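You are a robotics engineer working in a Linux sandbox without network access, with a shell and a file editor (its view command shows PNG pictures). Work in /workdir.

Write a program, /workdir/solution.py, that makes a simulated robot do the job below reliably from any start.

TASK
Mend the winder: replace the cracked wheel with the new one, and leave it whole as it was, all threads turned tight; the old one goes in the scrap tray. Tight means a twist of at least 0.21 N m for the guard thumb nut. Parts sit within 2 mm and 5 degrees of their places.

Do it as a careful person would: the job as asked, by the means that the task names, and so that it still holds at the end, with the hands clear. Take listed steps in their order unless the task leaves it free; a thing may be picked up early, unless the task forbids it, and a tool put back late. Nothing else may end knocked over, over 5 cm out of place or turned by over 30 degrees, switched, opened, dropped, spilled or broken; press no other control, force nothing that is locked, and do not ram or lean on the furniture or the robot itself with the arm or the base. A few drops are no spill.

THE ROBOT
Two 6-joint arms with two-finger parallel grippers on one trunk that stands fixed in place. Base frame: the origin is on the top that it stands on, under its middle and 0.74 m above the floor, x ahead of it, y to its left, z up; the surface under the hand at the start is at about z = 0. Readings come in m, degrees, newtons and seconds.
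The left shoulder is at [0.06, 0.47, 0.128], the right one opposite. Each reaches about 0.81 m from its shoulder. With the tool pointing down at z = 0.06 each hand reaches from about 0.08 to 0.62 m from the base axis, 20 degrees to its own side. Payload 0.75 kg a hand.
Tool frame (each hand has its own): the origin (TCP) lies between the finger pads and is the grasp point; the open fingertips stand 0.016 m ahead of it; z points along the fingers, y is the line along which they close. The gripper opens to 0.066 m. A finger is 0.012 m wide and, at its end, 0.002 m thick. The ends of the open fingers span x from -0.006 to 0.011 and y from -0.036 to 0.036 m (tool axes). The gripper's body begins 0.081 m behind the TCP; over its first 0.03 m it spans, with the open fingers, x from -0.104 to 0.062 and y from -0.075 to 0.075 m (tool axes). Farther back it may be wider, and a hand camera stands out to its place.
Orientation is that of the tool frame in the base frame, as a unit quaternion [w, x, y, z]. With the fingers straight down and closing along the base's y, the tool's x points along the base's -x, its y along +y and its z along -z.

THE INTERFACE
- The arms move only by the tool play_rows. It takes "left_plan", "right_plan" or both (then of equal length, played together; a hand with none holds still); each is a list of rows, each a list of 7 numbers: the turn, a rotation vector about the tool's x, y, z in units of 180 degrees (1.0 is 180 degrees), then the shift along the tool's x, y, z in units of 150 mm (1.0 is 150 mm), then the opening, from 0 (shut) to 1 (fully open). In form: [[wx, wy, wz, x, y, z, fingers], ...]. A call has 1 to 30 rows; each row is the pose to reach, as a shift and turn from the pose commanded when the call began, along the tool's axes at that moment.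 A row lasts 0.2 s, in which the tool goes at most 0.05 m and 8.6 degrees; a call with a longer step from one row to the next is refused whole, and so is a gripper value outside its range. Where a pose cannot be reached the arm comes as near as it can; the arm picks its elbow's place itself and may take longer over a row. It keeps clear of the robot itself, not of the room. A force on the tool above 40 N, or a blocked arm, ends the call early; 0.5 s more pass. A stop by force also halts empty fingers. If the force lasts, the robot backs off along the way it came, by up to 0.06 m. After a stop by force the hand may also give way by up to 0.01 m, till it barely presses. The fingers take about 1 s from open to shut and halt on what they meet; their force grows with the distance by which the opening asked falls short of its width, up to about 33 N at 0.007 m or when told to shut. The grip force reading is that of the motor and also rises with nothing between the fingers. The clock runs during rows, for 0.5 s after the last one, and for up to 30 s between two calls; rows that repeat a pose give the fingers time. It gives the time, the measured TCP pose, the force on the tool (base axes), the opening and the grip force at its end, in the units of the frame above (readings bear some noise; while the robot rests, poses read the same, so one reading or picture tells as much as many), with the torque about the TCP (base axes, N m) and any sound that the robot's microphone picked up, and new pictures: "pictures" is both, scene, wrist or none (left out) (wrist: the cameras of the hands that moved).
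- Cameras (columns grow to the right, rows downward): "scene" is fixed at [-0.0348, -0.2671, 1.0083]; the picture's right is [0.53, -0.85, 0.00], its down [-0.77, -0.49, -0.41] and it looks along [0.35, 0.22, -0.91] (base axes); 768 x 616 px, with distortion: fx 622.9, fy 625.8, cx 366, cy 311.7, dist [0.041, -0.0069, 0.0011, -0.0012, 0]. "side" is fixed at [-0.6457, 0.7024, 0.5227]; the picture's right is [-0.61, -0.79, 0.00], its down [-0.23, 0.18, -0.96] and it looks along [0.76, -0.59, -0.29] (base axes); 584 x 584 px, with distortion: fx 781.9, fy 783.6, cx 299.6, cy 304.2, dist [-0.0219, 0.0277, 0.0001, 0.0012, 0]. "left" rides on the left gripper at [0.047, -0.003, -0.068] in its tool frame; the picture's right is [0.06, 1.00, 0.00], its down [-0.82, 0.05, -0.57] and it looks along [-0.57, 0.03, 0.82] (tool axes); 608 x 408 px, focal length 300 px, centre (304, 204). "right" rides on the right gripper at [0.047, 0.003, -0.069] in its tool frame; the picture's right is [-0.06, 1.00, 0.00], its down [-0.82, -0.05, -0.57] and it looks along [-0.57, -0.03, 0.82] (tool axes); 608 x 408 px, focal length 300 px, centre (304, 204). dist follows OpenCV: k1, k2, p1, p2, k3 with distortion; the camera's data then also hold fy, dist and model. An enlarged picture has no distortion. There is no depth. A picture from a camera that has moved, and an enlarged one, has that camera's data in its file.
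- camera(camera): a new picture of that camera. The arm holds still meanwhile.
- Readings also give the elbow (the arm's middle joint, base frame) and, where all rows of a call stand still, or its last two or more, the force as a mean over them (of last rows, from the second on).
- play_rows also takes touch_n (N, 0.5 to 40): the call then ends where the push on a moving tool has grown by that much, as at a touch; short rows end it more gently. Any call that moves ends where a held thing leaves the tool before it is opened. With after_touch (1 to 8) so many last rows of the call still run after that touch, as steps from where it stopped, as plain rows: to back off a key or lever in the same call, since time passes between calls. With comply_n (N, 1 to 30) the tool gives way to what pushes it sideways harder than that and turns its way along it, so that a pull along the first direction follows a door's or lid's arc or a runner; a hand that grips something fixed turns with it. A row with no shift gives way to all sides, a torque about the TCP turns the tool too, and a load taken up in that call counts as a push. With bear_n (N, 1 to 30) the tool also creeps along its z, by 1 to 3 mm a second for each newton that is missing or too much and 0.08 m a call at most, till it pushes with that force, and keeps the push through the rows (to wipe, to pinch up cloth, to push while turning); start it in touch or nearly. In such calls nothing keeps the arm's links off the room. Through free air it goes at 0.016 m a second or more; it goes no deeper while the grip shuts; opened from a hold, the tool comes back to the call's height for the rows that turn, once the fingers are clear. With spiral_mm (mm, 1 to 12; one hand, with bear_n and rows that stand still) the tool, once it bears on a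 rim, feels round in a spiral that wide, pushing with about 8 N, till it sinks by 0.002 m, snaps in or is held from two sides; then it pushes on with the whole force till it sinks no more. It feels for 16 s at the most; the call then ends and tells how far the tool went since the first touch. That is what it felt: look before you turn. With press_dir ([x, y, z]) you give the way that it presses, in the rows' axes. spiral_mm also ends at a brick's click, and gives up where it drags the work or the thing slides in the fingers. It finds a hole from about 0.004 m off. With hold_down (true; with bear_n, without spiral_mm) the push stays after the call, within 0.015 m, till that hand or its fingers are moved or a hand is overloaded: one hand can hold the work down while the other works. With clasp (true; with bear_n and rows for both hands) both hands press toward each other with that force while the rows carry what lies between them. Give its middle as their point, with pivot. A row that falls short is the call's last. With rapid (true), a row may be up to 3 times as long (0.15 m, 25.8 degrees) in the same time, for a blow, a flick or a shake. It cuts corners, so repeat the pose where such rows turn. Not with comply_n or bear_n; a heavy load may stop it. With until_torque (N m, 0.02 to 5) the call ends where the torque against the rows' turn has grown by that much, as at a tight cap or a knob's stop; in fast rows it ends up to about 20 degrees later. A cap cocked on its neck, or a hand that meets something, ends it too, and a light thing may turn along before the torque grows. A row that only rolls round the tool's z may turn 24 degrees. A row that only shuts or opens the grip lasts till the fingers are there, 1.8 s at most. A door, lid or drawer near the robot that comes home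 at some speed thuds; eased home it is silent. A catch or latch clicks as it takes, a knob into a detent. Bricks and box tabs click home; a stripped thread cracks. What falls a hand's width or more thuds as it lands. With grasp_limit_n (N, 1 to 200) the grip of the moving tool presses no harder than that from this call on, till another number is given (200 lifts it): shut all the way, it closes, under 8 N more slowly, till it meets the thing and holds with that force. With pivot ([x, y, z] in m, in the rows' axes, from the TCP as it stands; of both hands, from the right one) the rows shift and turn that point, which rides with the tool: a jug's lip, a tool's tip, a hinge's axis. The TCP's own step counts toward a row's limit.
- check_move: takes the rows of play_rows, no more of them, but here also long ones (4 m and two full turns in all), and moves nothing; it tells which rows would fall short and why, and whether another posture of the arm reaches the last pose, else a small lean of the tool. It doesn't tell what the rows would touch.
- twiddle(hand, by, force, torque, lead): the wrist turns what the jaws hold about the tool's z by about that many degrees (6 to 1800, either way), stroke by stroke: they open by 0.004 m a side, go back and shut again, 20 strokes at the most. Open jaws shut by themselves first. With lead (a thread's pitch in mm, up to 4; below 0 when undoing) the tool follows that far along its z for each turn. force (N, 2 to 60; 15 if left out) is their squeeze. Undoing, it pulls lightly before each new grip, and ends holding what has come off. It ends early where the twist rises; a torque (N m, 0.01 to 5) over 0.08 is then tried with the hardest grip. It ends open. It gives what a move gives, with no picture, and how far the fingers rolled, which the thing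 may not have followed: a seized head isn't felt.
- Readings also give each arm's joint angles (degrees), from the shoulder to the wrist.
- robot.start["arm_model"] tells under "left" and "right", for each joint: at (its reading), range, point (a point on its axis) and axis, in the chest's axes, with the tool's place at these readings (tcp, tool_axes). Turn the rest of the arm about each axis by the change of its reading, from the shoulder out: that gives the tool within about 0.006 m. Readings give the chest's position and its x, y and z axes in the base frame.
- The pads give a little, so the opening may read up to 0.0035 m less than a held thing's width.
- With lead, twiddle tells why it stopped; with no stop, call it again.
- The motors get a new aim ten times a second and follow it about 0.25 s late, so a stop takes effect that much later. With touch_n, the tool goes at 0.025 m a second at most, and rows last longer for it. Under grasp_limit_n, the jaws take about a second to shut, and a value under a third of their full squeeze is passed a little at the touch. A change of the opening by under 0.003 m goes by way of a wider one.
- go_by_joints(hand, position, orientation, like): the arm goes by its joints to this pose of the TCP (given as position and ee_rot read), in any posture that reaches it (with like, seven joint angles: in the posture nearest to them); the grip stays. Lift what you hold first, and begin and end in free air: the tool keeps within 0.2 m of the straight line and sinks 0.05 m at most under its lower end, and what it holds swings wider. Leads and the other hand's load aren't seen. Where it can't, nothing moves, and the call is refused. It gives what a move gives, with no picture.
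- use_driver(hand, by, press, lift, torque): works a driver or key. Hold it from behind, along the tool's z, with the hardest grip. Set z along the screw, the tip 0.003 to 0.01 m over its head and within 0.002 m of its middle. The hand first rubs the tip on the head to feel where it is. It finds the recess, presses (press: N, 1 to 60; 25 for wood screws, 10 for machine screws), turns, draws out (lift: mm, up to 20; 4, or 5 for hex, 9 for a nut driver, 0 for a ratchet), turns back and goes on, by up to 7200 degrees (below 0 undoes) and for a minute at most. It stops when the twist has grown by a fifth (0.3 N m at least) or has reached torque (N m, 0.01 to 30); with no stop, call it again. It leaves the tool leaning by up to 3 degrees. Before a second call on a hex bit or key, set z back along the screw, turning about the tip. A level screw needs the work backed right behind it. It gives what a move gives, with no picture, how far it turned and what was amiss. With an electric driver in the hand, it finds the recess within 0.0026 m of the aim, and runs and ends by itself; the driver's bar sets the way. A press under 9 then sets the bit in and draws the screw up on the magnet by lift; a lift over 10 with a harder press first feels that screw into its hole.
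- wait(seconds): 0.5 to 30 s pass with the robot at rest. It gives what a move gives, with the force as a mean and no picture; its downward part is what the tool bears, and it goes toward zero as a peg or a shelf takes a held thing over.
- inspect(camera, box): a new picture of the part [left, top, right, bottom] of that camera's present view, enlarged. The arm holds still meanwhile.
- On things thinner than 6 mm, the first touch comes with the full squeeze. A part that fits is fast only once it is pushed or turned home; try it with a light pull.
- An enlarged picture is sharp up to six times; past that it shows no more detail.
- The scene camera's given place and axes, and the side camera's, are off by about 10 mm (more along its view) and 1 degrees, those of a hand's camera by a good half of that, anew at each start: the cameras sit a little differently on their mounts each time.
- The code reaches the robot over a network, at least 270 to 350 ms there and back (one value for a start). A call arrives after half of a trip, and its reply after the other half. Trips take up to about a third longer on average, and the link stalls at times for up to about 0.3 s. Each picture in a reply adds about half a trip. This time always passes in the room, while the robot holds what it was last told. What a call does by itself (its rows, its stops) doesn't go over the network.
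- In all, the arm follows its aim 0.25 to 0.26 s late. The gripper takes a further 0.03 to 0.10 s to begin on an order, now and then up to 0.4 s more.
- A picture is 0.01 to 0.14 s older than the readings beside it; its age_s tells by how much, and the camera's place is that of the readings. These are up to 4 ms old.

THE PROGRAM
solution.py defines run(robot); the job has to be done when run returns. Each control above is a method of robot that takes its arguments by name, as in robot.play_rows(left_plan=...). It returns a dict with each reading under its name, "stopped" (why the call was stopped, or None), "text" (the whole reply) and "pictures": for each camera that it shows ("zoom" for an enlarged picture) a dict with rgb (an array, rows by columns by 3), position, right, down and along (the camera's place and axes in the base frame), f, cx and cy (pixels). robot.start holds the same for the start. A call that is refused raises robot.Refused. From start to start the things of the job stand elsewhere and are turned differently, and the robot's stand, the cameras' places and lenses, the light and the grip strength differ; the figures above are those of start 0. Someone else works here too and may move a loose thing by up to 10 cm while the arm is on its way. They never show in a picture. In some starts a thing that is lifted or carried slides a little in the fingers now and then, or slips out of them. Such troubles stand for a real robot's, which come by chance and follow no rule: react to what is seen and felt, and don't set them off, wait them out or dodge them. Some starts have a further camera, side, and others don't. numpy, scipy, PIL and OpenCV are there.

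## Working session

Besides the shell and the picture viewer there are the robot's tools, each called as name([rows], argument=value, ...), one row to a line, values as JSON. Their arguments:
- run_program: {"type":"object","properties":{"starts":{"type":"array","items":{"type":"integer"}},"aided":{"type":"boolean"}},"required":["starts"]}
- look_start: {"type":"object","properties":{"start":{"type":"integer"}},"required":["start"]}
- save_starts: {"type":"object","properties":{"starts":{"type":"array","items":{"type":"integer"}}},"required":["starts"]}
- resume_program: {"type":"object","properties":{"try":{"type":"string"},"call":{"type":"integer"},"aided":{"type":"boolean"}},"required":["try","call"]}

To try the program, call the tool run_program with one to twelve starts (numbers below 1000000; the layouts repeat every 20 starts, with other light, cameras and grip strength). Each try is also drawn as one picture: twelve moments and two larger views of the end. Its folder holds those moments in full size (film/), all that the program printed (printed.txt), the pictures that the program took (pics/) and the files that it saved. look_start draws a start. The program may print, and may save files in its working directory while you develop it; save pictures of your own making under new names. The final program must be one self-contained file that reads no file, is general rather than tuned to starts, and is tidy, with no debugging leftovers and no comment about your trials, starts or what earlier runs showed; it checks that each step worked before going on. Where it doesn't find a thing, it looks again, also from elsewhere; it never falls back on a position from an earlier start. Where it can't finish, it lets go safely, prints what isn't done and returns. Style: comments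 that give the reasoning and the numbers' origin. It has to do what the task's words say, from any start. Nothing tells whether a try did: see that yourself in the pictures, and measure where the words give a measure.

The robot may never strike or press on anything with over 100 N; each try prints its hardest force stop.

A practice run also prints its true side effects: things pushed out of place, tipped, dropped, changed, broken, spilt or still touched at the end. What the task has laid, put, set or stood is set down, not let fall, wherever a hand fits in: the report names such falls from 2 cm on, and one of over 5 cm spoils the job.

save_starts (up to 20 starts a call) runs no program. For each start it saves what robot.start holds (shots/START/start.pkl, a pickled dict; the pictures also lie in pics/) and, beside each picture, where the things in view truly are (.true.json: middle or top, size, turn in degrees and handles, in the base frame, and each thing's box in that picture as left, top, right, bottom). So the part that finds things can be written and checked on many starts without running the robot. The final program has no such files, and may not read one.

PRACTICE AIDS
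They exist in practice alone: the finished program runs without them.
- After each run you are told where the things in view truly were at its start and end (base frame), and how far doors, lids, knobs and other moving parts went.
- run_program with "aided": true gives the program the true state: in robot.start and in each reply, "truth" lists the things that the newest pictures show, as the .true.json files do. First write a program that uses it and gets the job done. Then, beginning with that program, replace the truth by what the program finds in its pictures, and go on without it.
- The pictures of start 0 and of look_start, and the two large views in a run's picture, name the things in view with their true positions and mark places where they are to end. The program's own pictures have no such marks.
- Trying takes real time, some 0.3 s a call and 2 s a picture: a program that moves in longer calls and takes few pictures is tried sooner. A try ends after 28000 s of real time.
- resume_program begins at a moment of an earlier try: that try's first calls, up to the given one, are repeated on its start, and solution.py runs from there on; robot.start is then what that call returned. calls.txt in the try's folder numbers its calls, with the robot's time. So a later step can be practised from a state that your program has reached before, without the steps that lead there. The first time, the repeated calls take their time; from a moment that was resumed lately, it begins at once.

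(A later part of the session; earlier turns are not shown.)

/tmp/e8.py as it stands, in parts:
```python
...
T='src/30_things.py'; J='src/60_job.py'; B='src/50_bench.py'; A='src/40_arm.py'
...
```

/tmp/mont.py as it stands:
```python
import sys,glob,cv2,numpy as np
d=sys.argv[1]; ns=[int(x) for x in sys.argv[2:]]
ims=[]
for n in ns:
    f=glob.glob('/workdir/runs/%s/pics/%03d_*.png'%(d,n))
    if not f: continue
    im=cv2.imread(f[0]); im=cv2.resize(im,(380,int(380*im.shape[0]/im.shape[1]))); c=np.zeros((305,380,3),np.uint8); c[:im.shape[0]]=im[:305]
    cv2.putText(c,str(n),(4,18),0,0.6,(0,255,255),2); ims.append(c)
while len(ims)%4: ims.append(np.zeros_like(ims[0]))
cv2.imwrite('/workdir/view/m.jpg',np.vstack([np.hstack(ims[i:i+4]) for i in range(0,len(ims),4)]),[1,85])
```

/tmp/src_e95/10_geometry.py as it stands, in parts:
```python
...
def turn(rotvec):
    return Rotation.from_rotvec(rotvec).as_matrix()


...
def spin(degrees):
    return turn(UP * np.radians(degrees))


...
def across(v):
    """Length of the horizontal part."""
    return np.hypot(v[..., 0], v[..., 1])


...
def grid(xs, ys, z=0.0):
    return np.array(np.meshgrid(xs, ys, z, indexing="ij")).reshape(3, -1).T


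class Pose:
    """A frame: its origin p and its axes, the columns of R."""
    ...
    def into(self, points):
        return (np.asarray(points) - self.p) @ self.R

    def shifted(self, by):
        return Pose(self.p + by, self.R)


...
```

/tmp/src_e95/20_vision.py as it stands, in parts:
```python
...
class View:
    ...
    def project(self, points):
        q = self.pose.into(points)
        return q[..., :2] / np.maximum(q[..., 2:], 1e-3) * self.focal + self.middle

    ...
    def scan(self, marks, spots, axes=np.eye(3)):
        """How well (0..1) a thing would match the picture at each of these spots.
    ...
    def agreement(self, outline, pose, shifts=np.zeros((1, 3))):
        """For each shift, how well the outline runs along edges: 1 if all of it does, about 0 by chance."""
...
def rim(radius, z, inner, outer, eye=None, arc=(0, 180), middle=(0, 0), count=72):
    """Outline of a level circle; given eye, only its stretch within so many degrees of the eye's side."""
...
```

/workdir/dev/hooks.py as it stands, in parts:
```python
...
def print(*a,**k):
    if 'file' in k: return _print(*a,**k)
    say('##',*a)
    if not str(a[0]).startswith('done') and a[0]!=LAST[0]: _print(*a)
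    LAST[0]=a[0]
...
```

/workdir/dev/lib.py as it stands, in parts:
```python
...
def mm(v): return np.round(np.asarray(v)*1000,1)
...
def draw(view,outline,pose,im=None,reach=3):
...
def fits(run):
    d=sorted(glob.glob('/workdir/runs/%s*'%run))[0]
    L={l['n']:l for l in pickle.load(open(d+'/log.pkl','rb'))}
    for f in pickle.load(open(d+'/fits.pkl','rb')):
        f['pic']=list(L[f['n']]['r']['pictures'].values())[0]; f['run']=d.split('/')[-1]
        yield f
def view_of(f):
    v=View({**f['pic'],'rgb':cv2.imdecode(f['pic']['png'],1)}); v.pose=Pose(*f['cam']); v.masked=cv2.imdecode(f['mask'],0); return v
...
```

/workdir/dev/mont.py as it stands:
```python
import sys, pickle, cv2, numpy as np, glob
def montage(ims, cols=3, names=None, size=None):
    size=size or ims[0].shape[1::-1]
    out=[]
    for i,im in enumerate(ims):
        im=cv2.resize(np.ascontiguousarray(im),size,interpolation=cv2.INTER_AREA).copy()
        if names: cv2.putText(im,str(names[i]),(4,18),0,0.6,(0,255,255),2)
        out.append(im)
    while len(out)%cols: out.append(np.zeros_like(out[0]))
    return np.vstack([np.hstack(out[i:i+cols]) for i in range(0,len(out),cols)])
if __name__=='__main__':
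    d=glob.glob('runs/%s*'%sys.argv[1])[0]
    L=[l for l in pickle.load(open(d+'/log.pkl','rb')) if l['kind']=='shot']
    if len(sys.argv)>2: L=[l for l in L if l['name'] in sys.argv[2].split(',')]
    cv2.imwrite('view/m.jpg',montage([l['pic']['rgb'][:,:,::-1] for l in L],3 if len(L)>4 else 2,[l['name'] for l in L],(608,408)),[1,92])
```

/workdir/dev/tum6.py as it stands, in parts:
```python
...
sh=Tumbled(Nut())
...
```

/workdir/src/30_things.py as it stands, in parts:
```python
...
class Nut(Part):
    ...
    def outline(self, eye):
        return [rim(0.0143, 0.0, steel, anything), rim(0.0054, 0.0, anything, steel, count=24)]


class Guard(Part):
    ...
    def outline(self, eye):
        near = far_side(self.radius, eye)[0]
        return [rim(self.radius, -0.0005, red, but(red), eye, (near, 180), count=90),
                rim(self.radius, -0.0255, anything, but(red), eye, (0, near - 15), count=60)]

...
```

run_program(starts=[341,342,344,347,349,352,353,354,355,357,358,359], aided=true)

```text
start 341: the program ran to its end; ended at 1016 s after 647 calls; force stops 0; side effects: none; picture: runs/049_start341/film.png
truly, at the start (base frame, m): new wheel middle [0.414, 0.244, 0.007], turned 178.0 degrees; wheel guard middle [0.295, -0.02, 0.059], turned -90.0 degrees; guard thumb nut middle [0.295, -0.02, 0.079], turned -90.0 degrees; scrap tray top [0.275, -0.26, 0.004], turned -90.0 degrees; leaflet middle [0.473, -0.075, 0.133], turned -84.0 degrees; scrap tray middle [0.275, -0.26, 0.013], turned -90.0 degrees
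truly, at the end (base frame, m): new wheel middle [0.414, 0.244, 0.007], turned 178.0 degrees; wheel guard middle [0.295, -0.021, 0.059], turned -90.0 degrees; guard thumb nut middle [-0.085, 0.402, 0.015], turned 127.0 degrees; scrap tray top [0.275, -0.26, 0.004], turned -90.0 degrees; flask cup middle [0.615, -0.56, 0.232], turned -90.0 degrees; scrap tray middle [0.275, -0.26, 0.013], turned -90.0 degrees; vacuum flask middle [0.615, -0.56, 0.127], turned -90.0 degrees; calculator middle [0.565, 0.52, 0.01], turned -100.0 degrees
there is no room for the right hand; trying again
line 1487, in pick
    self.take_over(self.arm_for(shape.pose.p, target))
    ~~~~~~~~~~~~~~^^^^^^^^^^^^^^^^^^^^^^^^^^^^^^^^^^^^
  File "solution.py", line 1316, in take_over
    self.park()
    ~~~~~~~~~^^
  File "solution.py", line 1311, in park
    self.travel(self.home(self.arm))
    ~~~~~~~~~~~^^^^^^^^^^^^^^^^^^^^^
  File "solution.py", line 1299, in travel
    return arm.go(*way)
           ~~~~~~^^^^^^
  File "solution.py", line 918, in go
    if not self.play(self.route(*poses, step=step)):
           ~~~~~~~~~^^^^^^^^^^^^^^^^^^^^^^^^^^^^^^^
  File "solution.py", line 877, in play
    self.note(reply)
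    ~~~~~~~~~^^^^^^^
  File "solution.py", line 1941, in _note
    if time.time()-T0>1400: raise RuntimeError('practice time is up at call %d'%SPY.n)
                            ^^^^^^^^^^^^^^^^^^^^^^^^^^^^^^^^^^^^^^^^^^^^^^^^^^^^^^^^^^
RuntimeError: practice time is up at call 647

real s 1417

start 342: the program ran to its end; ended at 750 s after 505 calls; force stops 0; side effects: none; picture: runs/049_start342/film.png
truly, at the start (base frame, m): new wheel middle [0.213, 0.273, 0.007], turned 100.0 degrees; wheel guard middle [0.195, 0.08, 0.059], turned -90.0 degrees; guard thumb nut middle [0.195, 0.08, 0.079], turned -90.0 degrees; scrap tray top [0.175, -0.16, 0.004], turned -90.0 degrees; flask cup middle [0.515, -0.46, 0.232], turned -90.0 degrees; leaflet middle [0.463, 0.128, 0.133], turned -86.0 degrees; vacuum flask middle [0.515, -0.46, 0.127], turned -90.0 degrees; calculator middle [0.465, 0.62, 0.01], turned -100.0 degrees
truly, at the end (base frame, m): new wheel middle [0.213, 0.273, 0.007], turned 100.0 degrees; wheel guard middle [0.195, 0.079, 0.059], turned -22.0 degrees; guard thumb nut middle [0.195, 0.08, 0.079], turned -43.0 degrees; scrap tray top [0.175, -0.16, 0.004], turned -90.0 degrees; flask cup middle [0.515, -0.46, 0.232], turned -90.0 degrees; vacuum flask middle [0.515, -0.46, 0.127], turned -90.0 degrees; calculator middle [0.465, 0.62, 0.01], turned -100.0 degrees; scrap tray middle [0.175, -0.16, 0.013], turned -90.0 degrees
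fell [ 5 55 54] t0 ok 89 +38
fell [-34  23  61] t90 t0 ok 127 +95
the nut bears 0.35 N m
fell [90 81  8] t180 t90 t0 222 +279
real s 840

start 344: the program ran to its end; ended at 188 s after 106 calls; force stops 0; side effects: bw nut on the floor; picture: runs/049_start344/film.png
truly, at the start (base frame, m): new wheel middle [0.169, 0.259, 0.007], turned -157.0 degrees; wheel guard middle [0.145, -0.02, 0.059], turned -90.0 degrees; guard thumb nut middle [0.145, -0.02, 0.079], turned -90.0 degrees; scrap tray top [0.125, -0.26, 0.004], turned -90.0 degrees; leaflet middle [0.369, 0.083, 0.133], turned -78.0 degrees; scrap tray middle [0.125, -0.26, 0.013], turned -90.0 degrees
truly, at the end (base frame, m): new wheel middle [0.169, 0.259, 0.007], turned -157.0 degrees; wheel guard middle [0.145, -0.02, 0.059], turned -89.0 degrees; guard thumb nut middle [-0.391, -0.666, -0.732], turned -121.0 degrees; cracked wheel middle [0.145, -0.02, 0.058], turned -90.0 degrees; scrap tray top [0.125, -0.26, 0.004], turned -90.0 degrees; flask cup middle [0.465, -0.56, 0.232], turned -90.0 degrees; vacuum flask middle [0.465, -0.56, 0.127], turned -90.0 degrees; calculator middle [0.415, 0.52, 0.01], turned -100.0 degrees; scrap tray middle [0.125, -0.26, 0.013], turned -90.0 degrees; leaflet middle [0.369, 0.083, 0.133], turned -78.0 degrees
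fell [-536 -646 -732] t0
real s 234

start 347: the program ran to its end; ended at 935 s after 635 calls; force stops 0; side effects: none; picture: runs/049_start347/film.png
truly, at the start (base frame, m): new wheel middle [0.226, 0.306, 0.007], turned -112.0 degrees; wheel guard middle [0.145, 0.08, 0.059], turned -90.0 degrees; guard thumb nut middle [0.145, 0.08, 0.079], turned -90.0 degrees; scrap tray top [0.125, -0.16, 0.004], turned -90.0 degrees; flask cup middle [0.465, -0.46, 0.232], turned -90.0 degrees; vacuum flask middle [0.465, -0.46, 0.127], turned -90.0 degrees; leaflet middle [0.372, 0.101, 0.133], turned -90.0 degrees; calculator middle [0.415, 0.62, 0.01], turned -100.0 degrees
truly, at the end (base frame, m): new wheel middle [0.226, 0.306, 0.007], turned -112.0 degrees; wheel guard middle [0.145, 0.08, 0.059], turned -89.0 degrees; guard thumb nut middle [0.145, 0.08, 0.079], turned 91.0 degrees; scrap tray top [0.125, -0.16, 0.004], turned -90.0 degrees; flask cup middle [0.465, -0.46, 0.232], turned -90.0 degrees; vacuum flask middle [0.465, -0.46, 0.127], turned -90.0 degrees; calculator middle [0.415, 0.62, 0.01], turned -100.0 degrees; leaflet middle [0.373, 0.101, 0.133], turned -90.0 degrees; scrap tray middle [0.125, -0.16, 0.013], turned -90.0 degrees
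fell [114  -7   8] t180 U t90 t90 t0 ok 102 +302
fell [ 14 -14  80] t0 ok 404 +44
the nut bears 0.37 N m
fell [ 38 -60  54] t0 448 +183
real s 1006

start 349: the program ran to its end; ended at 862 s after 566 calls; force stops 0; side effects: none; picture: runs/049_start349/film.png
truly, at the start (base frame, m): new wheel middle [0.32, 0.324, 0.007], turned -133.0 degrees; wheel guard middle [0.245, 0.08, 0.059], turned -90.0 degrees; guard thumb nut middle [0.245, 0.08, 0.079], turned -90.0 degrees; scrap tray top [0.225, -0.16, 0.004], turned -90.0 degrees; flask cup middle [0.565, -0.46, 0.232], turned -90.0 degrees; vacuum flask middle [0.565, -0.46, 0.127], turned -90.0 degrees; leaflet middle [0.473, 0.049, 0.133], turned -101.0 degrees
truly, at the end (base frame, m): new wheel middle [0.32, 0.324, 0.007], turned -133.0 degrees; wheel guard middle [0.245, 0.08, 0.059], turned -90.0 degrees; guard thumb nut middle [0.308, 0.063, 0.016], turned -38.0 degrees; scrap tray top [0.225, -0.16, 0.004], turned -90.0 degrees; flask cup middle [0.565, -0.46, 0.232], turned -90.0 degrees; vacuum flask middle [0.565, -0.46, 0.127], turned -90.0 degrees; scrap tray middle [0.225, -0.16, 0.013], turned -90.0 degrees; calculator middle [0.515, 0.62, 0.01], turned -100.0 degrees
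fell [-80  66   8] t180 U t90 t0 ok 91 +151
there is no room for the right hand; trying again
there is no room for the left hand; trying again
there is no room for the right hand; trying again
there is no room for the left hand; trying again
there is no room for the right hand; trying again
there is no room for the left hand; trying again
fell [ 63 -17  16] t58 FAILED 242
stopped, as the thumb nut can't be grasped. Not done: drops
real s 914

start 352: the program ran to its end; ended at 1023 s after 671 calls; force stops 0; side effects: none; picture: runs/049_start352/film.png
truly, at the start (base frame, m): new wheel middle [0.371, 0.009, 0.007], turned -52.0 degrees; wheel guard middle [0.295, 0.08, 0.059], turned -90.0 degrees; guard thumb nut middle [0.295, 0.08, 0.079], turned -90.0 degrees; scrap tray top [0.275, -0.16, 0.004], turned -90.0 degrees; scrap tray middle [0.275, -0.16, 0.013], turned -90.0 degrees; leaflet middle [0.543, 0.099, 0.133], turned -81.0 degrees
truly, at the end (base frame, m): new wheel middle [0.371, 0.009, 0.007], turned -52.0 degrees; wheel guard middle [0.295, 0.08, 0.059], turned -90.0 degrees; guard thumb nut middle [0.018, 0.04, 0.015], turned -157.0 degrees; scrap tray top [0.275, -0.16, 0.004], turned -90.0 degrees; flask cup middle [0.615, -0.46, 0.232], turned -90.0 degrees; vacuum flask middle [0.615, -0.46, 0.127], turned -90.0 degrees; scrap tray middle [0.275, -0.16, 0.013], turned -90.0 degrees
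the left arm fell short; trying again
^^^^^^^^^^^^^^^^^^^^^
  File "solution.py", line 1416, in search
    for look in self.lookouts():
                ~~~~~~~~~~~~~^^
  File "solution.py", line 1405, in lookouts
    self.park()
    ~~~~~~~~~^^
  File "solution.py", line 1311, in park
    self.travel(self.home(self.arm))
    ~~~~~~~~~~~^^^^^^^^^^^^^^^^^^^^^
  File "solution.py", line 1299, in travel
    return arm.go(*way)
           ~~~~~~^^^^^^
  File "solution.py", line 918, in go
    if not self.play(self.route(*poses, step=step)):
           ~~~~~~~~~^^^^^^^^^^^^^^^^^^^^^^^^^^^^^^^
  File "solution.py", line 877, in play
    self.note(reply)
    ~~~~~~~~~^^^^^^^
  File "solution.py", line 1941, in _note
    if time.time()-T0>1400: raise RuntimeError('practice time is up at call %d'%SPY.n)
                            ^^^^^^^^^^^^^^^^^^^^^^^^^^^^^^^^^^^^^^^^^^^^^^^^^^^^^^^^^^
RuntimeError: practice time is up at call 671

real s 1428

start 353: the program ran to its end; ended at 1234 s after 876 calls; force stops 0; side effects: none; picture: runs/049_start353/film.png
truly, at the start (base frame, m): new wheel middle [0.182, 0.314, 0.007], turned 111.0 degrees; wheel guard middle [0.195, 0.03, 0.059], turned -90.0 degrees; guard thumb nut middle [0.195, 0.03, 0.079], turned -90.0 degrees; scrap tray top [0.175, -0.21, 0.004], turned -90.0 degrees; leaflet middle [0.404, 0.014, 0.133], turned -79.0 degrees; scrap tray middle [0.175, -0.21, 0.013], turned -90.0 degrees
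truly, at the end (base frame, m): new wheel middle [0.182, 0.314, 0.007], turned 111.0 degrees; wheel guard middle [0.195, 0.03, 0.059], turned -87.0 degrees; guard thumb nut middle [0.195, 0.03, 0.079], turned -86.0 degrees; scrap tray top [0.175, -0.21, 0.004], turned -90.0 degrees; flask cup middle [0.515, -0.51, 0.232], turned -90.0 degrees; vacuum flask middle [0.515, -0.51, 0.127], turned -90.0 degrees; calculator middle [0.465, 0.57, 0.01], turned -100.0 degrees; scrap tray middle [0.175, -0.21, 0.013], turned -90.0 degrees
fell [-40  42  54] t180 U t90 t0 ok 103 +148
fell [-22 -16  80] t0 ok 251 +42
the nut bears 0.42 N m
fell [35 34 61] t90 t180 t90 t0 293 +579
real s 1351

start 354: the program ran to its end; ended at 1044 s after 671 calls; force stops 0; side effects: none; picture: runs/049_start354/film.png
truly, at the start (base frame, m): new wheel middle [0.125, 0.104, 0.007], turned -17.0 degrees; wheel guard middle [0.245, -0.07, 0.059], turned -90.0 degrees; guard thumb nut middle [0.245, -0.07, 0.079], turned -90.0 degrees; scrap tray top [0.225, -0.31, 0.004], turned -90.0 degrees; scrap tray middle [0.225, -0.31, 0.013], turned -90.0 degrees; calculator middle [0.515, 0.47, 0.01], turned -100.0 degrees; flask cup middle [0.565, -0.61, 0.232], turned -90.0 degrees; leaflet middle [0.484, 0.017, 0.133], turned -86.0 degrees
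truly, at the end (base frame, m): new wheel middle [0.125, 0.104, 0.007], turned -17.0 degrees; wheel guard middle [0.245, -0.071, 0.059], turned -91.0 degrees; guard thumb nut middle [0.228, -0.03, 0.062], turned 66.0 degrees; cracked wheel middle [0.245, -0.07, 0.058], turned -90.0 degrees; scrap tray top [0.225, -0.31, 0.004], turned -90.0 degrees; scrap tray middle [0.225, -0.31, 0.013], turned -90.0 degrees; flask cup middle [0.565, -0.61, 0.232], turned -90.0 degrees; calculator middle [0.515, 0.47, 0.01], turned -100.0 degrees; vacuum flask middle [0.565, -0.61, 0.127], turned -90.0 degrees
^^^^^^^^^^^^^^^^^^^^^
  File "solution.py", line 1416, in search
    for look in self.lookouts():
                ~~~~~~~~~~~~~^^
  File "solution.py", line 1405, in lookouts
    self.park()
    ~~~~~~~~~^^
  File "solution.py", line 1311, in park
    self.travel(self.home(self.arm))
    ~~~~~~~~~~~^^^^^^^^^^^^^^^^^^^^^
  File "solution.py", line 1299, in travel
    return arm.go(*way)
           ~~~~~~^^^^^^
  File "solution.py", line 918, in go
    if not self.play(self.route(*poses, step=step)):
           ~~~~~~~~~^^^^^^^^^^^^^^^^^^^^^^^^^^^^^^^
  File "solution.py", line 877, in play
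    self.note(reply)
    ~~~~~~~~~^^^^^^^
  File "solution.py", line 1941, in _note
    if time.time()-T0>1400: raise RuntimeError('practice time is up at call %d'%SPY.n)
                            ^^^^^^^^^^^^^^^^^^^^^^^^^^^^^^^^^^^^^^^^^^^^^^^^^^^^^^^^^^
RuntimeError: practice time is up at call 671

real s 1420

start 355: the program ran to its end; ended at 495 s after 312 calls; force stops 0; side effects: none; picture: runs/049_start355/film.png
truly, at the start (base frame, m): new wheel middle [0.15, 0.278, 0.007], turned -144.0 degrees; wheel guard middle [0.145, 0.08, 0.059], turned -90.0 degrees; guard thumb nut middle [0.145, 0.08, 0.079], turned -90.0 degrees; scrap tray top [0.125, -0.16, 0.004], turned -90.0 degrees; flask cup middle [0.465, -0.46, 0.232], turned -90.0 degrees; vacuum flask middle [0.465, -0.46, 0.127], turned -90.0 degrees; leaflet middle [0.373, 0.154, 0.133], turned -85.0 degrees; calculator middle [0.415, 0.62, 0.01], turned -100.0 degrees
truly, at the end (base frame, m): new wheel middle [0.15, 0.278, 0.007], turned -144.0 degrees; wheel guard middle [0.145, 0.08, 0.059], turned -87.0 degrees; guard thumb nut middle [0.145, 0.08, 0.079], turned 53.0 degrees; scrap tray top [0.125, -0.16, 0.004], turned -90.0 degrees; flask cup middle [0.465, -0.46, 0.232], turned -90.0 degrees; vacuum flask middle [0.465, -0.46, 0.127], turned -90.0 degrees; calculator middle [0.415, 0.62, 0.01], turned -100.0 degrees; leaflet middle [0.373, 0.154, 0.133], turned -85.0 degrees; scrap tray middle [0.125, -0.16, 0.013], turned -90.0 degrees
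fell [97 44  8] t0 ok 95 +35
fell [-12  23  80] t0 ok 130 +42
the nut bears 0.41 N m
fell [-9 22 80] t0 172 +136
real s 590

start 357: the program ran to its end; ended at 950 s after 670 calls; force stops 0; side effects: none; picture: runs/049_start357/film.png
truly, at the start (base frame, m): new wheel middle [0.289, 0.222, 0.007], turned -102.0 degrees; wheel guard middle [0.195, -0.02, 0.059], turned -90.0 degrees; guard thumb nut middle [0.195, -0.02, 0.079], turned -90.0 degrees; scrap tray top [0.175, -0.26, 0.004], turned -90.0 degrees; leaflet middle [0.371, -0.069, 0.133], turned -85.0 degrees; scrap tray middle [0.175, -0.26, 0.013], turned -90.0 degrees; flask cup middle [0.515, -0.56, 0.232], turned -90.0 degrees
truly, at the end (base frame, m): new wheel middle [0.289, 0.222, 0.007], turned -102.0 degrees; wheel guard middle [0.194, -0.02, 0.059], turned -90.0 degrees; guard thumb nut middle [0.195, -0.02, 0.079], turned 71.0 degrees; scrap tray top [0.175, -0.26, 0.004], turned -90.0 degrees; flask cup middle [0.515, -0.56, 0.232], turned -90.0 degrees; vacuum flask middle [0.515, -0.56, 0.127], turned -90.0 degrees; calculator middle [0.465, 0.52, 0.01], turned -100.0 degrees; scrap tray middle [0.175, -0.26, 0.013], turned -90.0 degrees; leaflet middle [0.371, -0.068, 0.133], turned -85.0 degrees
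fell [ 30 -66  54] t180 U t90 t0 ok 92 +156
fell [ 63 -64  15] t90 t0 ok 248 +83
the nut bears 0.46 N m
fell [ 14 -41  61] t90 t180 t90 t0 331 +335
real s 1066

start 358: the program ran to its end; ended at 545 s after 361 calls; force stops 0; side effects: none; picture: runs/049_start358/film.png
truly, at the start (base frame, m): new wheel middle [0.162, 0.35, 0.007], turned 40.0 degrees; wheel guard middle [0.145, 0.08, 0.059], turned -90.0 degrees; guard thumb nut middle [0.145, 0.08, 0.079], turned -90.0 degrees; scrap tray top [0.125, -0.16, 0.004], turned -90.0 degrees; flask cup middle [0.465, -0.46, 0.232], turned -90.0 degrees; vacuum flask middle [0.465, -0.46, 0.127], turned -90.0 degrees; calculator middle [0.415, 0.62, 0.01], turned -100.0 degrees; leaflet middle [0.354, 0.205, 0.133], turned -79.0 degrees
truly, at the end (base frame, m): new wheel middle [0.162, 0.35, 0.007], turned 40.0 degrees; wheel guard middle [0.145, 0.08, 0.059], turned -90.0 degrees; guard thumb nut middle [0.145, 0.08, 0.079], turned -77.0 degrees; scrap tray top [0.125, -0.16, 0.004], turned -90.0 degrees; flask cup middle [0.465, -0.46, 0.232], turned -90.0 degrees; vacuum flask middle [0.465, -0.46, 0.127], turned -90.0 degrees; leaflet middle [0.354, 0.205, 0.133], turned -79.0 degrees; calculator middle [0.415, 0.62, 0.01], turned -100.0 degrees; scrap tray middle [0.125, -0.16, 0.013], turned -90.0 degrees
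fell [-40  19  54] t0 ok 95 +42
fell [36  7 61] t90 t0 ok 137 +97
the nut bears 0.35 N m
fell [-6 21 80] t0 234 +124
real s 701

start 359: the program ran to its end; ended at 1023 s after 735 calls; force stops 0; side effects: none; picture: runs/049_start359/film.png
truly, at the start (base frame, m): new wheel middle [0.136, 0.145, 0.007], turned -34.0 degrees; wheel guard middle [0.195, -0.02, 0.059], turned -90.0 degrees; guard thumb nut middle [0.195, -0.02, 0.079], turned -90.0 degrees; scrap tray top [0.175, -0.26, 0.004], turned -90.0 degrees; leaflet middle [0.436, 0.078, 0.133], turned -92.0 degrees; flask cup middle [0.515, -0.56, 0.232], turned -90.0 degrees; scrap tray middle [0.175, -0.26, 0.013], turned -90.0 degrees; vacuum flask middle [0.515, -0.56, 0.127], turned -90.0 degrees
truly, at the end (base frame, m): new wheel middle [0.136, 0.145, 0.007], turned -34.0 degrees; wheel guard middle [0.195, -0.021, 0.059], turned -90.0 degrees; guard thumb nut middle [0.195, -0.02, 0.079], turned 17.0 degrees; scrap tray top [0.175, -0.26, 0.004], turned -90.0 degrees; flask cup middle [0.515, -0.56, 0.232], turned -90.0 degrees; vacuum flask middle [0.515, -0.56, 0.127], turned -90.0 degrees; scrap tray middle [0.175, -0.26, 0.013], turned -90.0 degrees; calculator middle [0.465, 0.52, 0.01], turned -100.0 degrees
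the right hand is caught on something; trying again
fell [  0 -35  61] t90 t180 U t90 t0 ok 96 +202
fell [-163  137    8] t180 U t90 t0 ok 298 +148
the nut bears 0.42 N m
fell [14 56 54] t180 t90 t0 446 +285
real s 1097
```

```bash
cd /workdir; python3 dev/tr.py 049:354 90 420 | cut -c1-120 | uniq -c | head -50; echo; python3 dev/tr.py 049:353 293 760 | cut -c1-120 | grep -v "^[0-9]* nut \(0.[89]\|1.0\)" | head -50
```

```text
      1 92 r shut_on>open p -1 0 97 lag 0 1 1 F 1 2 0 o28.6 
      1 97 nut 0.98 [-1 0 94] t1 ERR [-1 0 0] tt 0
      1 98 r shut_on>open p -1 1 98 lag -1 0 1 F 0 3 6 o28.4 
      1 ## fell [-17  40  62] 131
      1 134 <lambd 0.90 
      1 146 T  thumb nut 0.44 at [-44 102 6] t96 y166 ERR [-27 62 -56] true 131 156.0
      1 188 nut 0.45 [205 545 22] t0 ERR [222 505 -48] tt 131
      1 222 T  thumb nut 0.56 at [25 99 56] t34 y48 ERR [42 59 -6] true 131 156.0
      1 231 T  thumb nut 0.54 at [19 98 78] t46 y144 ERR [36 58 16] true 131 156.0
      1 290 T  thumb nut 0.60 at [ 22 105 94] t34 y0 ERR [39 65 32] true 131 156.0
      1 299 T  thumb nut 0.51 at [25 97 68] t40 y22 ERR [42 57 6] true 131 156.0
      1 308 T  thumb nut 0.59 at [18 98 75] t40 y136 ERR [35 58 13] true 131 156.0
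      1 338 T  thumb nut 0.67 at [ 12 103 53] t28 y146 ERR [29 63 -9] true 131 156.0
      1 413 T  thumb nut 0.47 at [ 26 106 69] t40 y104 ERR [43 66 7] true 131 156.0

## fell [35 34 61] 90
311 nut 0.62 [-22 -64 65] t1 ERR [-56 -98 -3] tt 90
318 nut 0.68 [-19 -61 54] t0 ERR [-54 -95 -15] tt 90
324 nut 0.54 [-19 -60 50] t0 ERR [-54 -94 -19] tt 90
329 nut 0.48 [69 87 20] t1 ERR [34 53 -49] tt 90
341 nut 0.51 [-22 -64 65] t0 ERR [-57 -98 -4] tt 90
344 T  thumb nut 0.61 at [26 29 88] t90 y14 ERR [-9 -5 27] true 90 14.0
351 T  thumb nut 0.46 at [40 34 78] t90 y16 ERR [ 5 -0 16] true 90 14.0
352 nut 0.47 [40 35 94] t0 ERR [4 1 26] tt 90
363 nut 0.57 [-22 -64 65] t0 ERR [-57 -98 -3] tt 90
376 nut 0.54 [-19 -62 56] t0 ERR [-54 -96 -12] tt 90
379 nut 0.50 [-41 3 63] t0 ERR [-76 -31 -5] tt 90
393 nut 0.54 [-22 -64 66] t0 ERR [-57 -98 -3] tt 90
396 T  thumb nut 0.61 at [26 29 88] t90 y14 ERR [-9 -5 27] true 90 14.0
403 T  thumb nut 0.46 at [42 36 85] t90 y18 ERR [ 7 2 24] true 90 14.0
415 nut 0.53 [-22 -64 65] t0 ERR [-57 -98 -4] tt 90
418 T  thumb nut 0.60 at [26 29 88] t90 y14 ERR [-9 -5 27] true 90 14.0
425 T  thumb nut 0.37 at [41 32 78] t90 y24 ERR [ 6 -2 16] true 90 14.0
437 nut 0.56 [-22 -64 66] t0 ERR [-56 -98 -3] tt 90
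444 nut 0.62 [-19 -61 54] t0 ERR [-54 -95 -14] tt 90
457 nut 0.70 [-20 -60 54] t0 ERR [-55 -94 -14] tt 90
470 nut 0.60 [-18 -58 50] t1 ERR [-53 -92 -18] tt 90
491 nut 0.62 [-19 -64 53] t1 ERR [-54 -98 -15] tt 90
504 nut 0.72 [-21 -62 56] t1 ERR [-56 -96 -13] tt 90
508 nut 0.55 [-26 -62 56] t0 ERR [-61 -96 -13] tt 90
515 l shut_on>open p -21 -62 63 lag -2 -2 4 F -1 2 0 o19.9 
528 <lambd 0.93 
535 nut 0.55 [-19 -59 54] t1 ERR [-54 -93 -14] tt 90
552 nut 0.53 [-22 -64 65] t0 ERR [-57 -98 -3] tt 90
555 T  thumb nut 0.59 at [23 27 96] t90 y14 ERR [-12 -7 35] true 90 14.0
562 T  thumb nut 0.50 at [33 34 66] t90 y16 ERR [-2 -0 5] true 90 14.0
563 nut 0.47 [28 31 80] t0 ERR [-7 -3 12] tt 90
569 T  thumb nut 0.52 at [36 35 65] t90 y10 ERR [0 1 4] true 90 14.0
570 nut 0.59 [34 34 60] t1 ERR [-1 0 -8] tt 90
579 T  thumb nut 0.55 at [36 34 65] t90 y10 ERR [2 0 4] true 90 14.0
589 T  thumb nut 0.65 at [36 34 65] t90 y12 ERR [2 0 4] true 90 14.0
590 r shut_on>open p 36 34 69 lag 0 -1 -5 F 1 3 3 o28.3 
## laid [-170 -194    8] 180
609 nut 0.47 [-164 -191 22] t1 ERR [6 3 7] tt 180
630 r shut_on>open p -167 -193 21 lag -2 -2 -4 F 1 -2 6 o27.9 
638 guard 0.64 [0 0 72] t0 ERR [0 0 0] tt 0
659 r shut_on>open p -1 0 90 lag 0 -1 1 F 1 7 4 o28.6 
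697 r shut_on>open p -164 -179 22 lag -1 -2 -3 F -1 1 2 o29.2 
## laid [  70 -139   15] 90
717 T  thumb nut 0.59 at [ 68 -139 21] t90 y44 ERR [-2 -0 6] true 90 42.0
723 T  thumb nut 0.66 at [ 68 -140 21] t90 y46 ERR [-2 -1 6] true 90 42.0
734 T  thumb nut 0.65 at [ 67 -140 20] t90 y46 ERR [-3 -1 6] true 90 42.0
738 T  thumb nut 0.57 at [ 67 -141 20] t90 y46 ERR [-3 -2 5] true 90 42.0
739 r shut_on>open p 66 -140 28 lag -1 -6 -4 F 0 -1 4 o28.0 
## laid [-159 -242    8] 0
```

```bash
cd /workdir && awk '$1>=108 && $1<=132' runs/049_start354/trace.txt | grep "scan\|tumbled" | cut -c1-175 | head -20; cat /tmp/pm.py; N=$(awk '$1>=108 && $1<=132' runs/049_start354/trace.txt | grep "tumbled" | awk '{print $1}' | head -3 | tr '\n' ' '); python3 /tmp/pm.py 049_start354 $N 134
```

```text
 114    scan find>find_part>candidates []
 114    scan find>find_part>candidates [0.85, 0.62, 0.39, 0.32, 0.31]
 114    scan find>find_part>candidates [0.69, 0.5, 0.5, 0.49, 0.48, 0.44]
 123    scan find>find_part>candidates [0.94, 0.9, 0.7, 0.49, 0.37, 0.34]
 124    fit find_part>confirm>make_out tumbled thumb nut none at [-14.  38.  62.] t0 y0 ERR [ 3. -2.  0.] true 131 156.0
 125    fit find_part>confirm>make_out tumbled thumb nut none at [-8. -2. 87.] t0 y0 ERR [  9. -42.  25.] true 131 156.0
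 126    fit find_part>confirm>make_out tumbled thumb nut none at [-34.  38.  62.] t0 y0 ERR [-17.  -2.   0.] true 131 156.0
 127    fit find_part>confirm>make_out tumbled thumb nut none at [-38.  18.  62.] t0 y0 ERR [-21. -22.   0.] true 131 156.0
import sys; sys.path.insert(0,'/workdir/dev')
from lib import *
run=sys.argv[1]; ns=[int(x) for x in sys.argv[2:]]
L={l['n']:l for l in pickle.load(open(glob.glob('/workdir/runs/%s*/log.pkl'%run)[0],'rb'))}
ims=[];names=[]
for n in ns:
    P=L[n]['r']['pictures']
    if P: ims.append(cv2.imdecode(list(P.values())[0]['png'],1)[...,::-1]); names.append(str(n))
    for t in L[n]['r'].get('truth') or []:
        if t['name'] in('wheel guard','guard thumb nut') and 'centre' in t: print(n,t['name'][-5:],mm(t['centre']).round(),t['tilt'],end=' | ')
    print()
cv2.imwrite('/workdir/view/m.jpg',montage(ims,4,names,(380,255)),[1,85])
124 guard [245. -71.  59.] 0 | 124 b nut [228. -30.  62.] 131 | 
125 guard [245. -71.  59.] 0 | 125 b nut [228. -30.  62.] 131 | 
126 guard [245. -71.  59.] 0 | 126 b nut [228. -30.  62.] 131 | 
134 guard [245. -71.  59.] 0 | 134 b nut [228. -30.  62.] 131 | 
```

View /workdir/view/m.jpg

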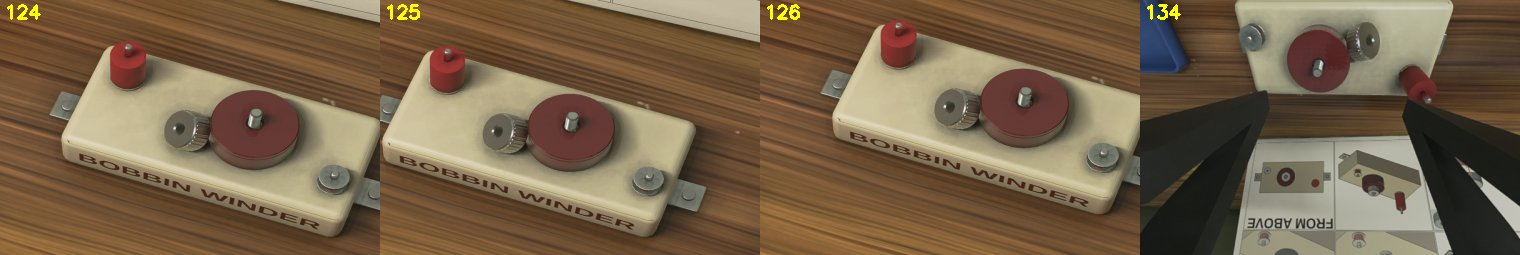

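```bash
cd /workdir && sed -n '/def scan/,/def fit/p' src/20_vision.py | head -90; sed -n '/^def steel/,/^def /p' src/20_vision.py; cat > dev/lean.py <<'EOF'
from lib import *
nut=Nut(); T=nut.tumbled; ims=[]
for f in fits('049_start354'):
    if f['n']==124:
        v=view_of(f); true,tilt,yaw=f['truth']; c=np.linspace(-0.004,0.004,17); sh=grid(c,c,(-0.005,0,0.005))
        for y in (yaw+90,yaw+270):
            pose=Pose(true,spin(y)@turn([0,np.radians(tilt),0])); a=v.agreement(T.outline,pose,sh); pose=pose.shifted(sh[a.argmax()])
            band=rim(T.radius,0,anything,anything,pose.into(v.pose.p),(0,60),count=24)[0]; eye=pose.into(v.pose.p)
            print(y,a.max(),mm(sh[a.argmax()]),'colour',v.scan([(steel,band)],pose.p[None],pose.R),across(eye)/abs(eye[2]),[round(float(v.agreement(lambda e:[T.outline(e)[k]],pose)[0]),2) for k in range(len(T.outline(eye)))])
            ims.append(cv2.resize(draw(v,T.outline,pose)[130:290,200:440],None,fx=3,fy=3))
cv2.imwrite('view/m.jpg',np.hstack(ims))
EOF
python3 dev/lean.py
```

```text
    def scan(self, marks, spots, axes=np.eye(3)):
        """How well (0..1) a thing would match the picture at each of these spots.

        marks lists colours with the thing's points that must show them. Points
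        out of view don't count, but a colour needs a third of its points in view.
        """
        score = np.ones(len(spots))
        for colour, points in marks:
            if colour not in self.layers:
                self.layers[colour] = colour(*hue_sat_val(cv2.blur(self.rgb, (2, 2))))
            left = np.flatnonzero(score > 0.25)
            row, col, seen = self.pixels(self.project(spots[left, None] + points @ axes.T))
            hits = (self.layers[colour][row, col] * seen).sum(1)
            score[score <= 0.25] = 0
            score[left] *= hits / np.maximum(seen.sum(1), len(points) / 3)
        return score

    def candidates(self, marks, spots, yaws=(0,), count=4, odds=1.0):
        """The best matching poses, at least 2 cm apart, with their scores. odds favours some spots."""
        scores = np.array([self.scan(marks, spots, spin(yaw)) for yaw in yaws]) * odds
        score, found = scores.max(0), []
        while len(found) < count and np.any(score > 0.3):
            best = score.argmax()
            found.append((Pose(spots[best], spin(yaws[scores[:, best].argmax()])), score[best]))
            score = score * (across(spots - spots[best]) > 0.02)
        return found

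    def box_round(self, point, radius):
        """The part of the picture that holds this ball, at most six times enlarged."""
        half_height = radius * self.focal[1] / np.linalg.norm(point - self.pose.p)
        half = self.size / 2 * np.clip(2 * half_height / self.size[1], 1 / 6, 1)
        middle = np.clip(self.project(point), half, self.size - half)
        return [int(round(edge)) for edge in (*(middle - half), *(middle + half))]

    def edges(self, points, along, outward, inner, outer, reach):
        """Seek the edge between two colours across an outline, up to reach pixels off.

        Gives the edge's image points, their normals, which were in view and which found.
        """
        uv = self.project(points)
        tangent = unit(self.project(points + 1e-4 * along) - uv)
        normal = tangent[:, ::-1] * [1, -1]
        normal *= np.sign(((self.project(points + 1e-4 * outward) - uv) * normal).sum(1))[:, None]
        beside = 5  # colours are judged this many half pixels off an edge, clear of its blur
        steps = np.arange(-2 * reach - beside, 2 * reach + beside + 1) / 2
        line = uv[:, None] + steps[:, None] * normal[:, None]
        profile = sum(cv2.remap(self.rgb, (line + k * tangent[:, None]).astype(np.float32), None,
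                                cv2.INTER_LINEAR, borderMode=cv2.BORDER_REPLICATE)
                      for k in (-1, 0, 1)) / 3
        slope = np.linalg.norm(gaussian_filter1d(profile, 1.4, axis=1, order=1), axis=2)
        hsv = hue_sat_val(profile)
        match = np.roll(inner(*hsv), beside, 1) * np.roll(outer(*hsv), -beside, 1)
        peak = (slope >= np.roll(slope, 1, 1)) & (slope > np.roll(slope, -1, 1))
        score = slope * match * (peak & (match > 0.25)) * (1 - 0.5 * (steps / (reach + 1)) ** 2)
        best = score[:, beside:-beside].argmax(1) + beside
        each = np.arange(len(best))
        # Blur mixes light, not grey levels: the true edge is where the light changes fastest.
        light = np.linalg.norm(gaussian_filter1d(profile ** 2.2, 1.4, axis=1, order=1), axis=2)
        top = best + light[each[:, None], best[:, None] + [-2, -1, 0, 1, 2]].argmax(1) - 2
        a, b, c = (light[each, top + k] for k in (-1, 0, 1))
        offset = steps[top] + np.clip(0.25 * (a - c) / np.minimum(a - 2 * b + c, -1e-6), -0.5, 0.5)
        edge = uv + offset[:, None] * normal
        seen = self.pixels(uv)[2]
        return edge, normal, seen, seen & self.pixels(edge)[2] & (score[each, best] > 1.0)

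    @cached_property
    def slopes(self):
        """Squared as complex numbers, the slopes of light and dark edges point the same way."""
        slope = (gaussian_filter(self.rgb, (1.5, 1.5, 0), (0, 1, 0))
                 + 1j * gaussian_filter(self.rgb, (1.5, 1.5, 0), (1, 0, 0)))
        return (slope ** 2).sum(2) / ((abs(slope) ** 2).sum(2) + 20)

    def agreement(self, outline, pose, shifts=np.zeros((1, 3))):
        """For each shift, how well the outline runs along edges: 1 if all of it does, about 0 by chance."""
        stretches = outline(pose.into(self.pose.p))
        points, along = (np.vstack([s[k] for s in stretches]) @ pose.R.T for k in (0, 1))
        points += pose.p
        tangent = unit(self.project(points + 1e-4 * along) - self.project(points)) @ [1, 1j]
        row, col, seen = self.pixels(self.project(points + shifts[:, None]))
        return -((self.slopes[row, col] / tangent ** 2).real * seen).sum(1) / np.maximum(seen.sum(1), len(points) / 2)

    def snap(self, outline, guess, doubt):
        """Shift a thing by up to twice the doubt, to where most of its outline runs along edges."""
        sideways, deep = np.linspace(-2, 2, 41), np.linspace(-2, 2, 9)
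        shifts = grid(sideways, sideways, deep) @ swing(UP, guess.p - self.pose.p).T * np.max(doubt)
        score = self.agreement(outline, guess, shifts) - 0.01 * ((shifts / doubt) ** 2).sum(1)
        return guess.shifted(shifts[score.argmax()])

    def fit(self, outline, guess, shift_doubt, turn_doubt, snap=False):
def steel(h, s, v):
    return ramp(s, 0.32, 0.2) * ramp(v, 35, 50)


def yellow(h, s, v):
156.0 0.28524769842680314 [-2.5  1.   0. ] colour [0.7882] 2.597010240778838 [-0.07, 0.6, 0.65, 0.11, 0.45, 0.03, 0.41, 0.0, 0.14, 0.14]
336.0 0.3398633113248596 [2.  3.5 5. ] colour [0.5644] 0.6406995746513071 [0.34, 0.34]
```

View /workdir/view/m.jpg

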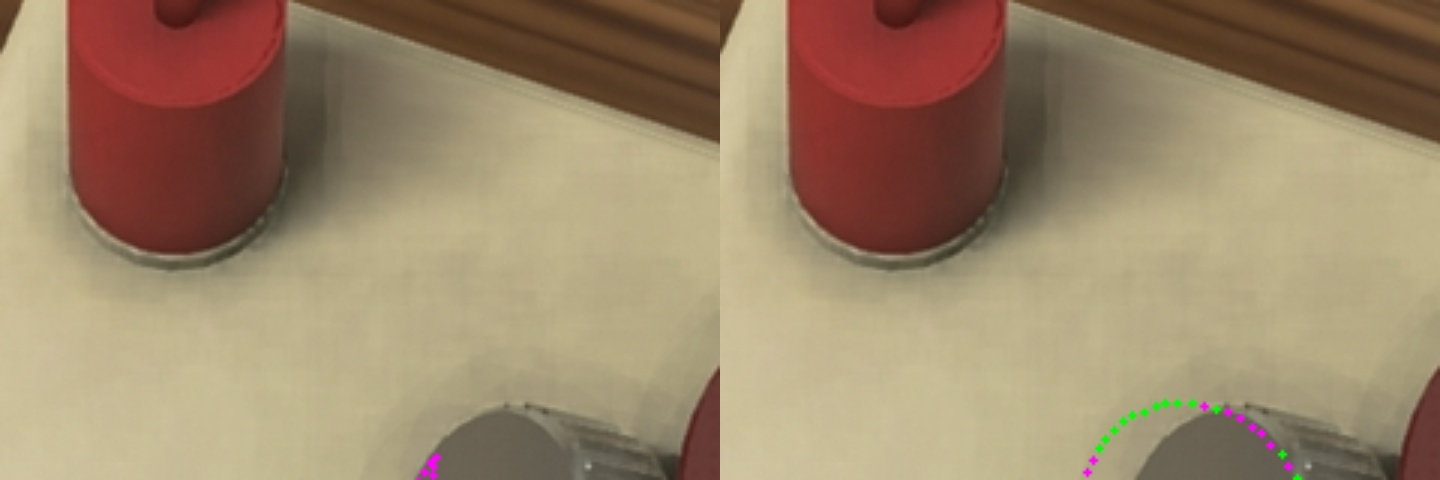

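```bash
cd /workdir && cat > dev/lean.py <<'EOF'
from lib import *
nut=Nut(); T=nut.tumbled; ims=[]
for f in fits('049_start354'):
    if f['n']==124:
        v=view_of(f); true,tilt,yaw=f['truth']; c=np.linspace(-0.003,0.003,13); sh=grid(c,c); R=[]
        for y in range(0,360,5):
          for t in (44,49,54):
            pose=Pose(true,spin(y)@turn([0,np.radians(t),0])); a=v.agreement(T.outline,pose,sh); R.append((a.max(),y,t,pose.shifted(sh[a.argmax()])))
        for a,y,t,pose in sorted(R,key=lambda r:-r[0])[:2]:
            band=rim(T.radius,0,anything,anything,pose.into(v.pose.p),(0,60),count=24)[0]; eye=pose.into(v.pose.p)
            print(y,t,a,'colour',v.scan([(steel,band)],pose.p[None],pose.R),across(eye)/abs(eye[2]),[round(float(v.agreement(lambda e:[T.outline(e)[k]],pose)[0]),2) for k in range(len(T.outline(eye)))])
            u=v.project(pose.p).astype(int); ims.append(cv2.resize(draw(v,T.outline,pose)[u[1]-80:u[1]+80,u[0]-100:u[0]+100],None,fx=3,fy=3))
cv2.imwrite('view/m.jpg',np.hstack(ims))
EOF
python3 dev/lean.py; cat dev/tum6.py | head -40; nproc
```

```text
120 49 0.523403147303401 colour [0.3325] 1.06174028078537 [0.59, 0.7, 0.45, 0.56, 0.65, 0.02, 0.73, -0.09, 0.06, 0.66]
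110 54 0.510636660982966 colour [0.5366] 1.4267357921297865 [0.26, 0.89, 0.54, 0.39, 0.65, 0.43, 0.76, 0.62, 0.1, 0.34]
from lib import *
import textwrap,sys
from multiprocessing import Pool
src=open('src/30_things.py').read(); i=src.index('    def make_out(self, look, guess):\n        """Try it every')
code=textwrap.dedent(src[i:]); code=code[:code.index('    # It scores')]+"    return score, pose\n"; exec(code); Tumbled.make_out=make_out
sh=Tumbled(Nut())
def one(f):
    v=view_of(f); s,p=sh.make_out(lambda *a:v,Pose(*f['guess']))
    pts=np.vstack([x[0] for x in sh.outline(p.into(v.pose.p))]); seen=v.pixels(v.project(p.out(pts)))[2].mean()
    return s,np.linalg.norm(p.p-f['truth'][0]),seen,angle_between(p.R[:,2],UP),p.p[2]-f['guess'][0][2]
if __name__=='__main__':
    U=[];keys=set()
    for d in sorted(glob.glob('runs/03[67]*')):
        if d.endswith('266'): continue
        try: F=list(fits(d.split('/')[-1]))
        except Exception as e: continue
        k=0
        for f in F:
            if f['kind']=='tumbled thumb nut' and f['truth']:
                key=(f['run'],tuple(np.round(f['guess'][0]/0.01)),tuple(np.round(f['cam'][0]/0.03)))
                dist=np.linalg.norm(f['guess'][0]-f['cam'][0]); near=np.linalg.norm(f['guess'][0]-f['truth'][0])<0.02
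                if key in keys or dist<0.2 and near and np.random.rand()<0.7: continue
                if not near and not f['share'] and np.random.rand()<0.75: continue
                keys.add(key); f['dist']=dist; U.append(f)
    print(len(U))
    with Pool(2) as p: R=p.map(one,U,4)
    pickle.dump([(f['run'],f['n'],f['dist'],np.linalg.norm(f['guess'][0]-f['truth'][0]),f['truth'][1],f['share'])+r for f,r in zip(U,R)],open('/tmp/tum6.pkl','wb'))
2
```

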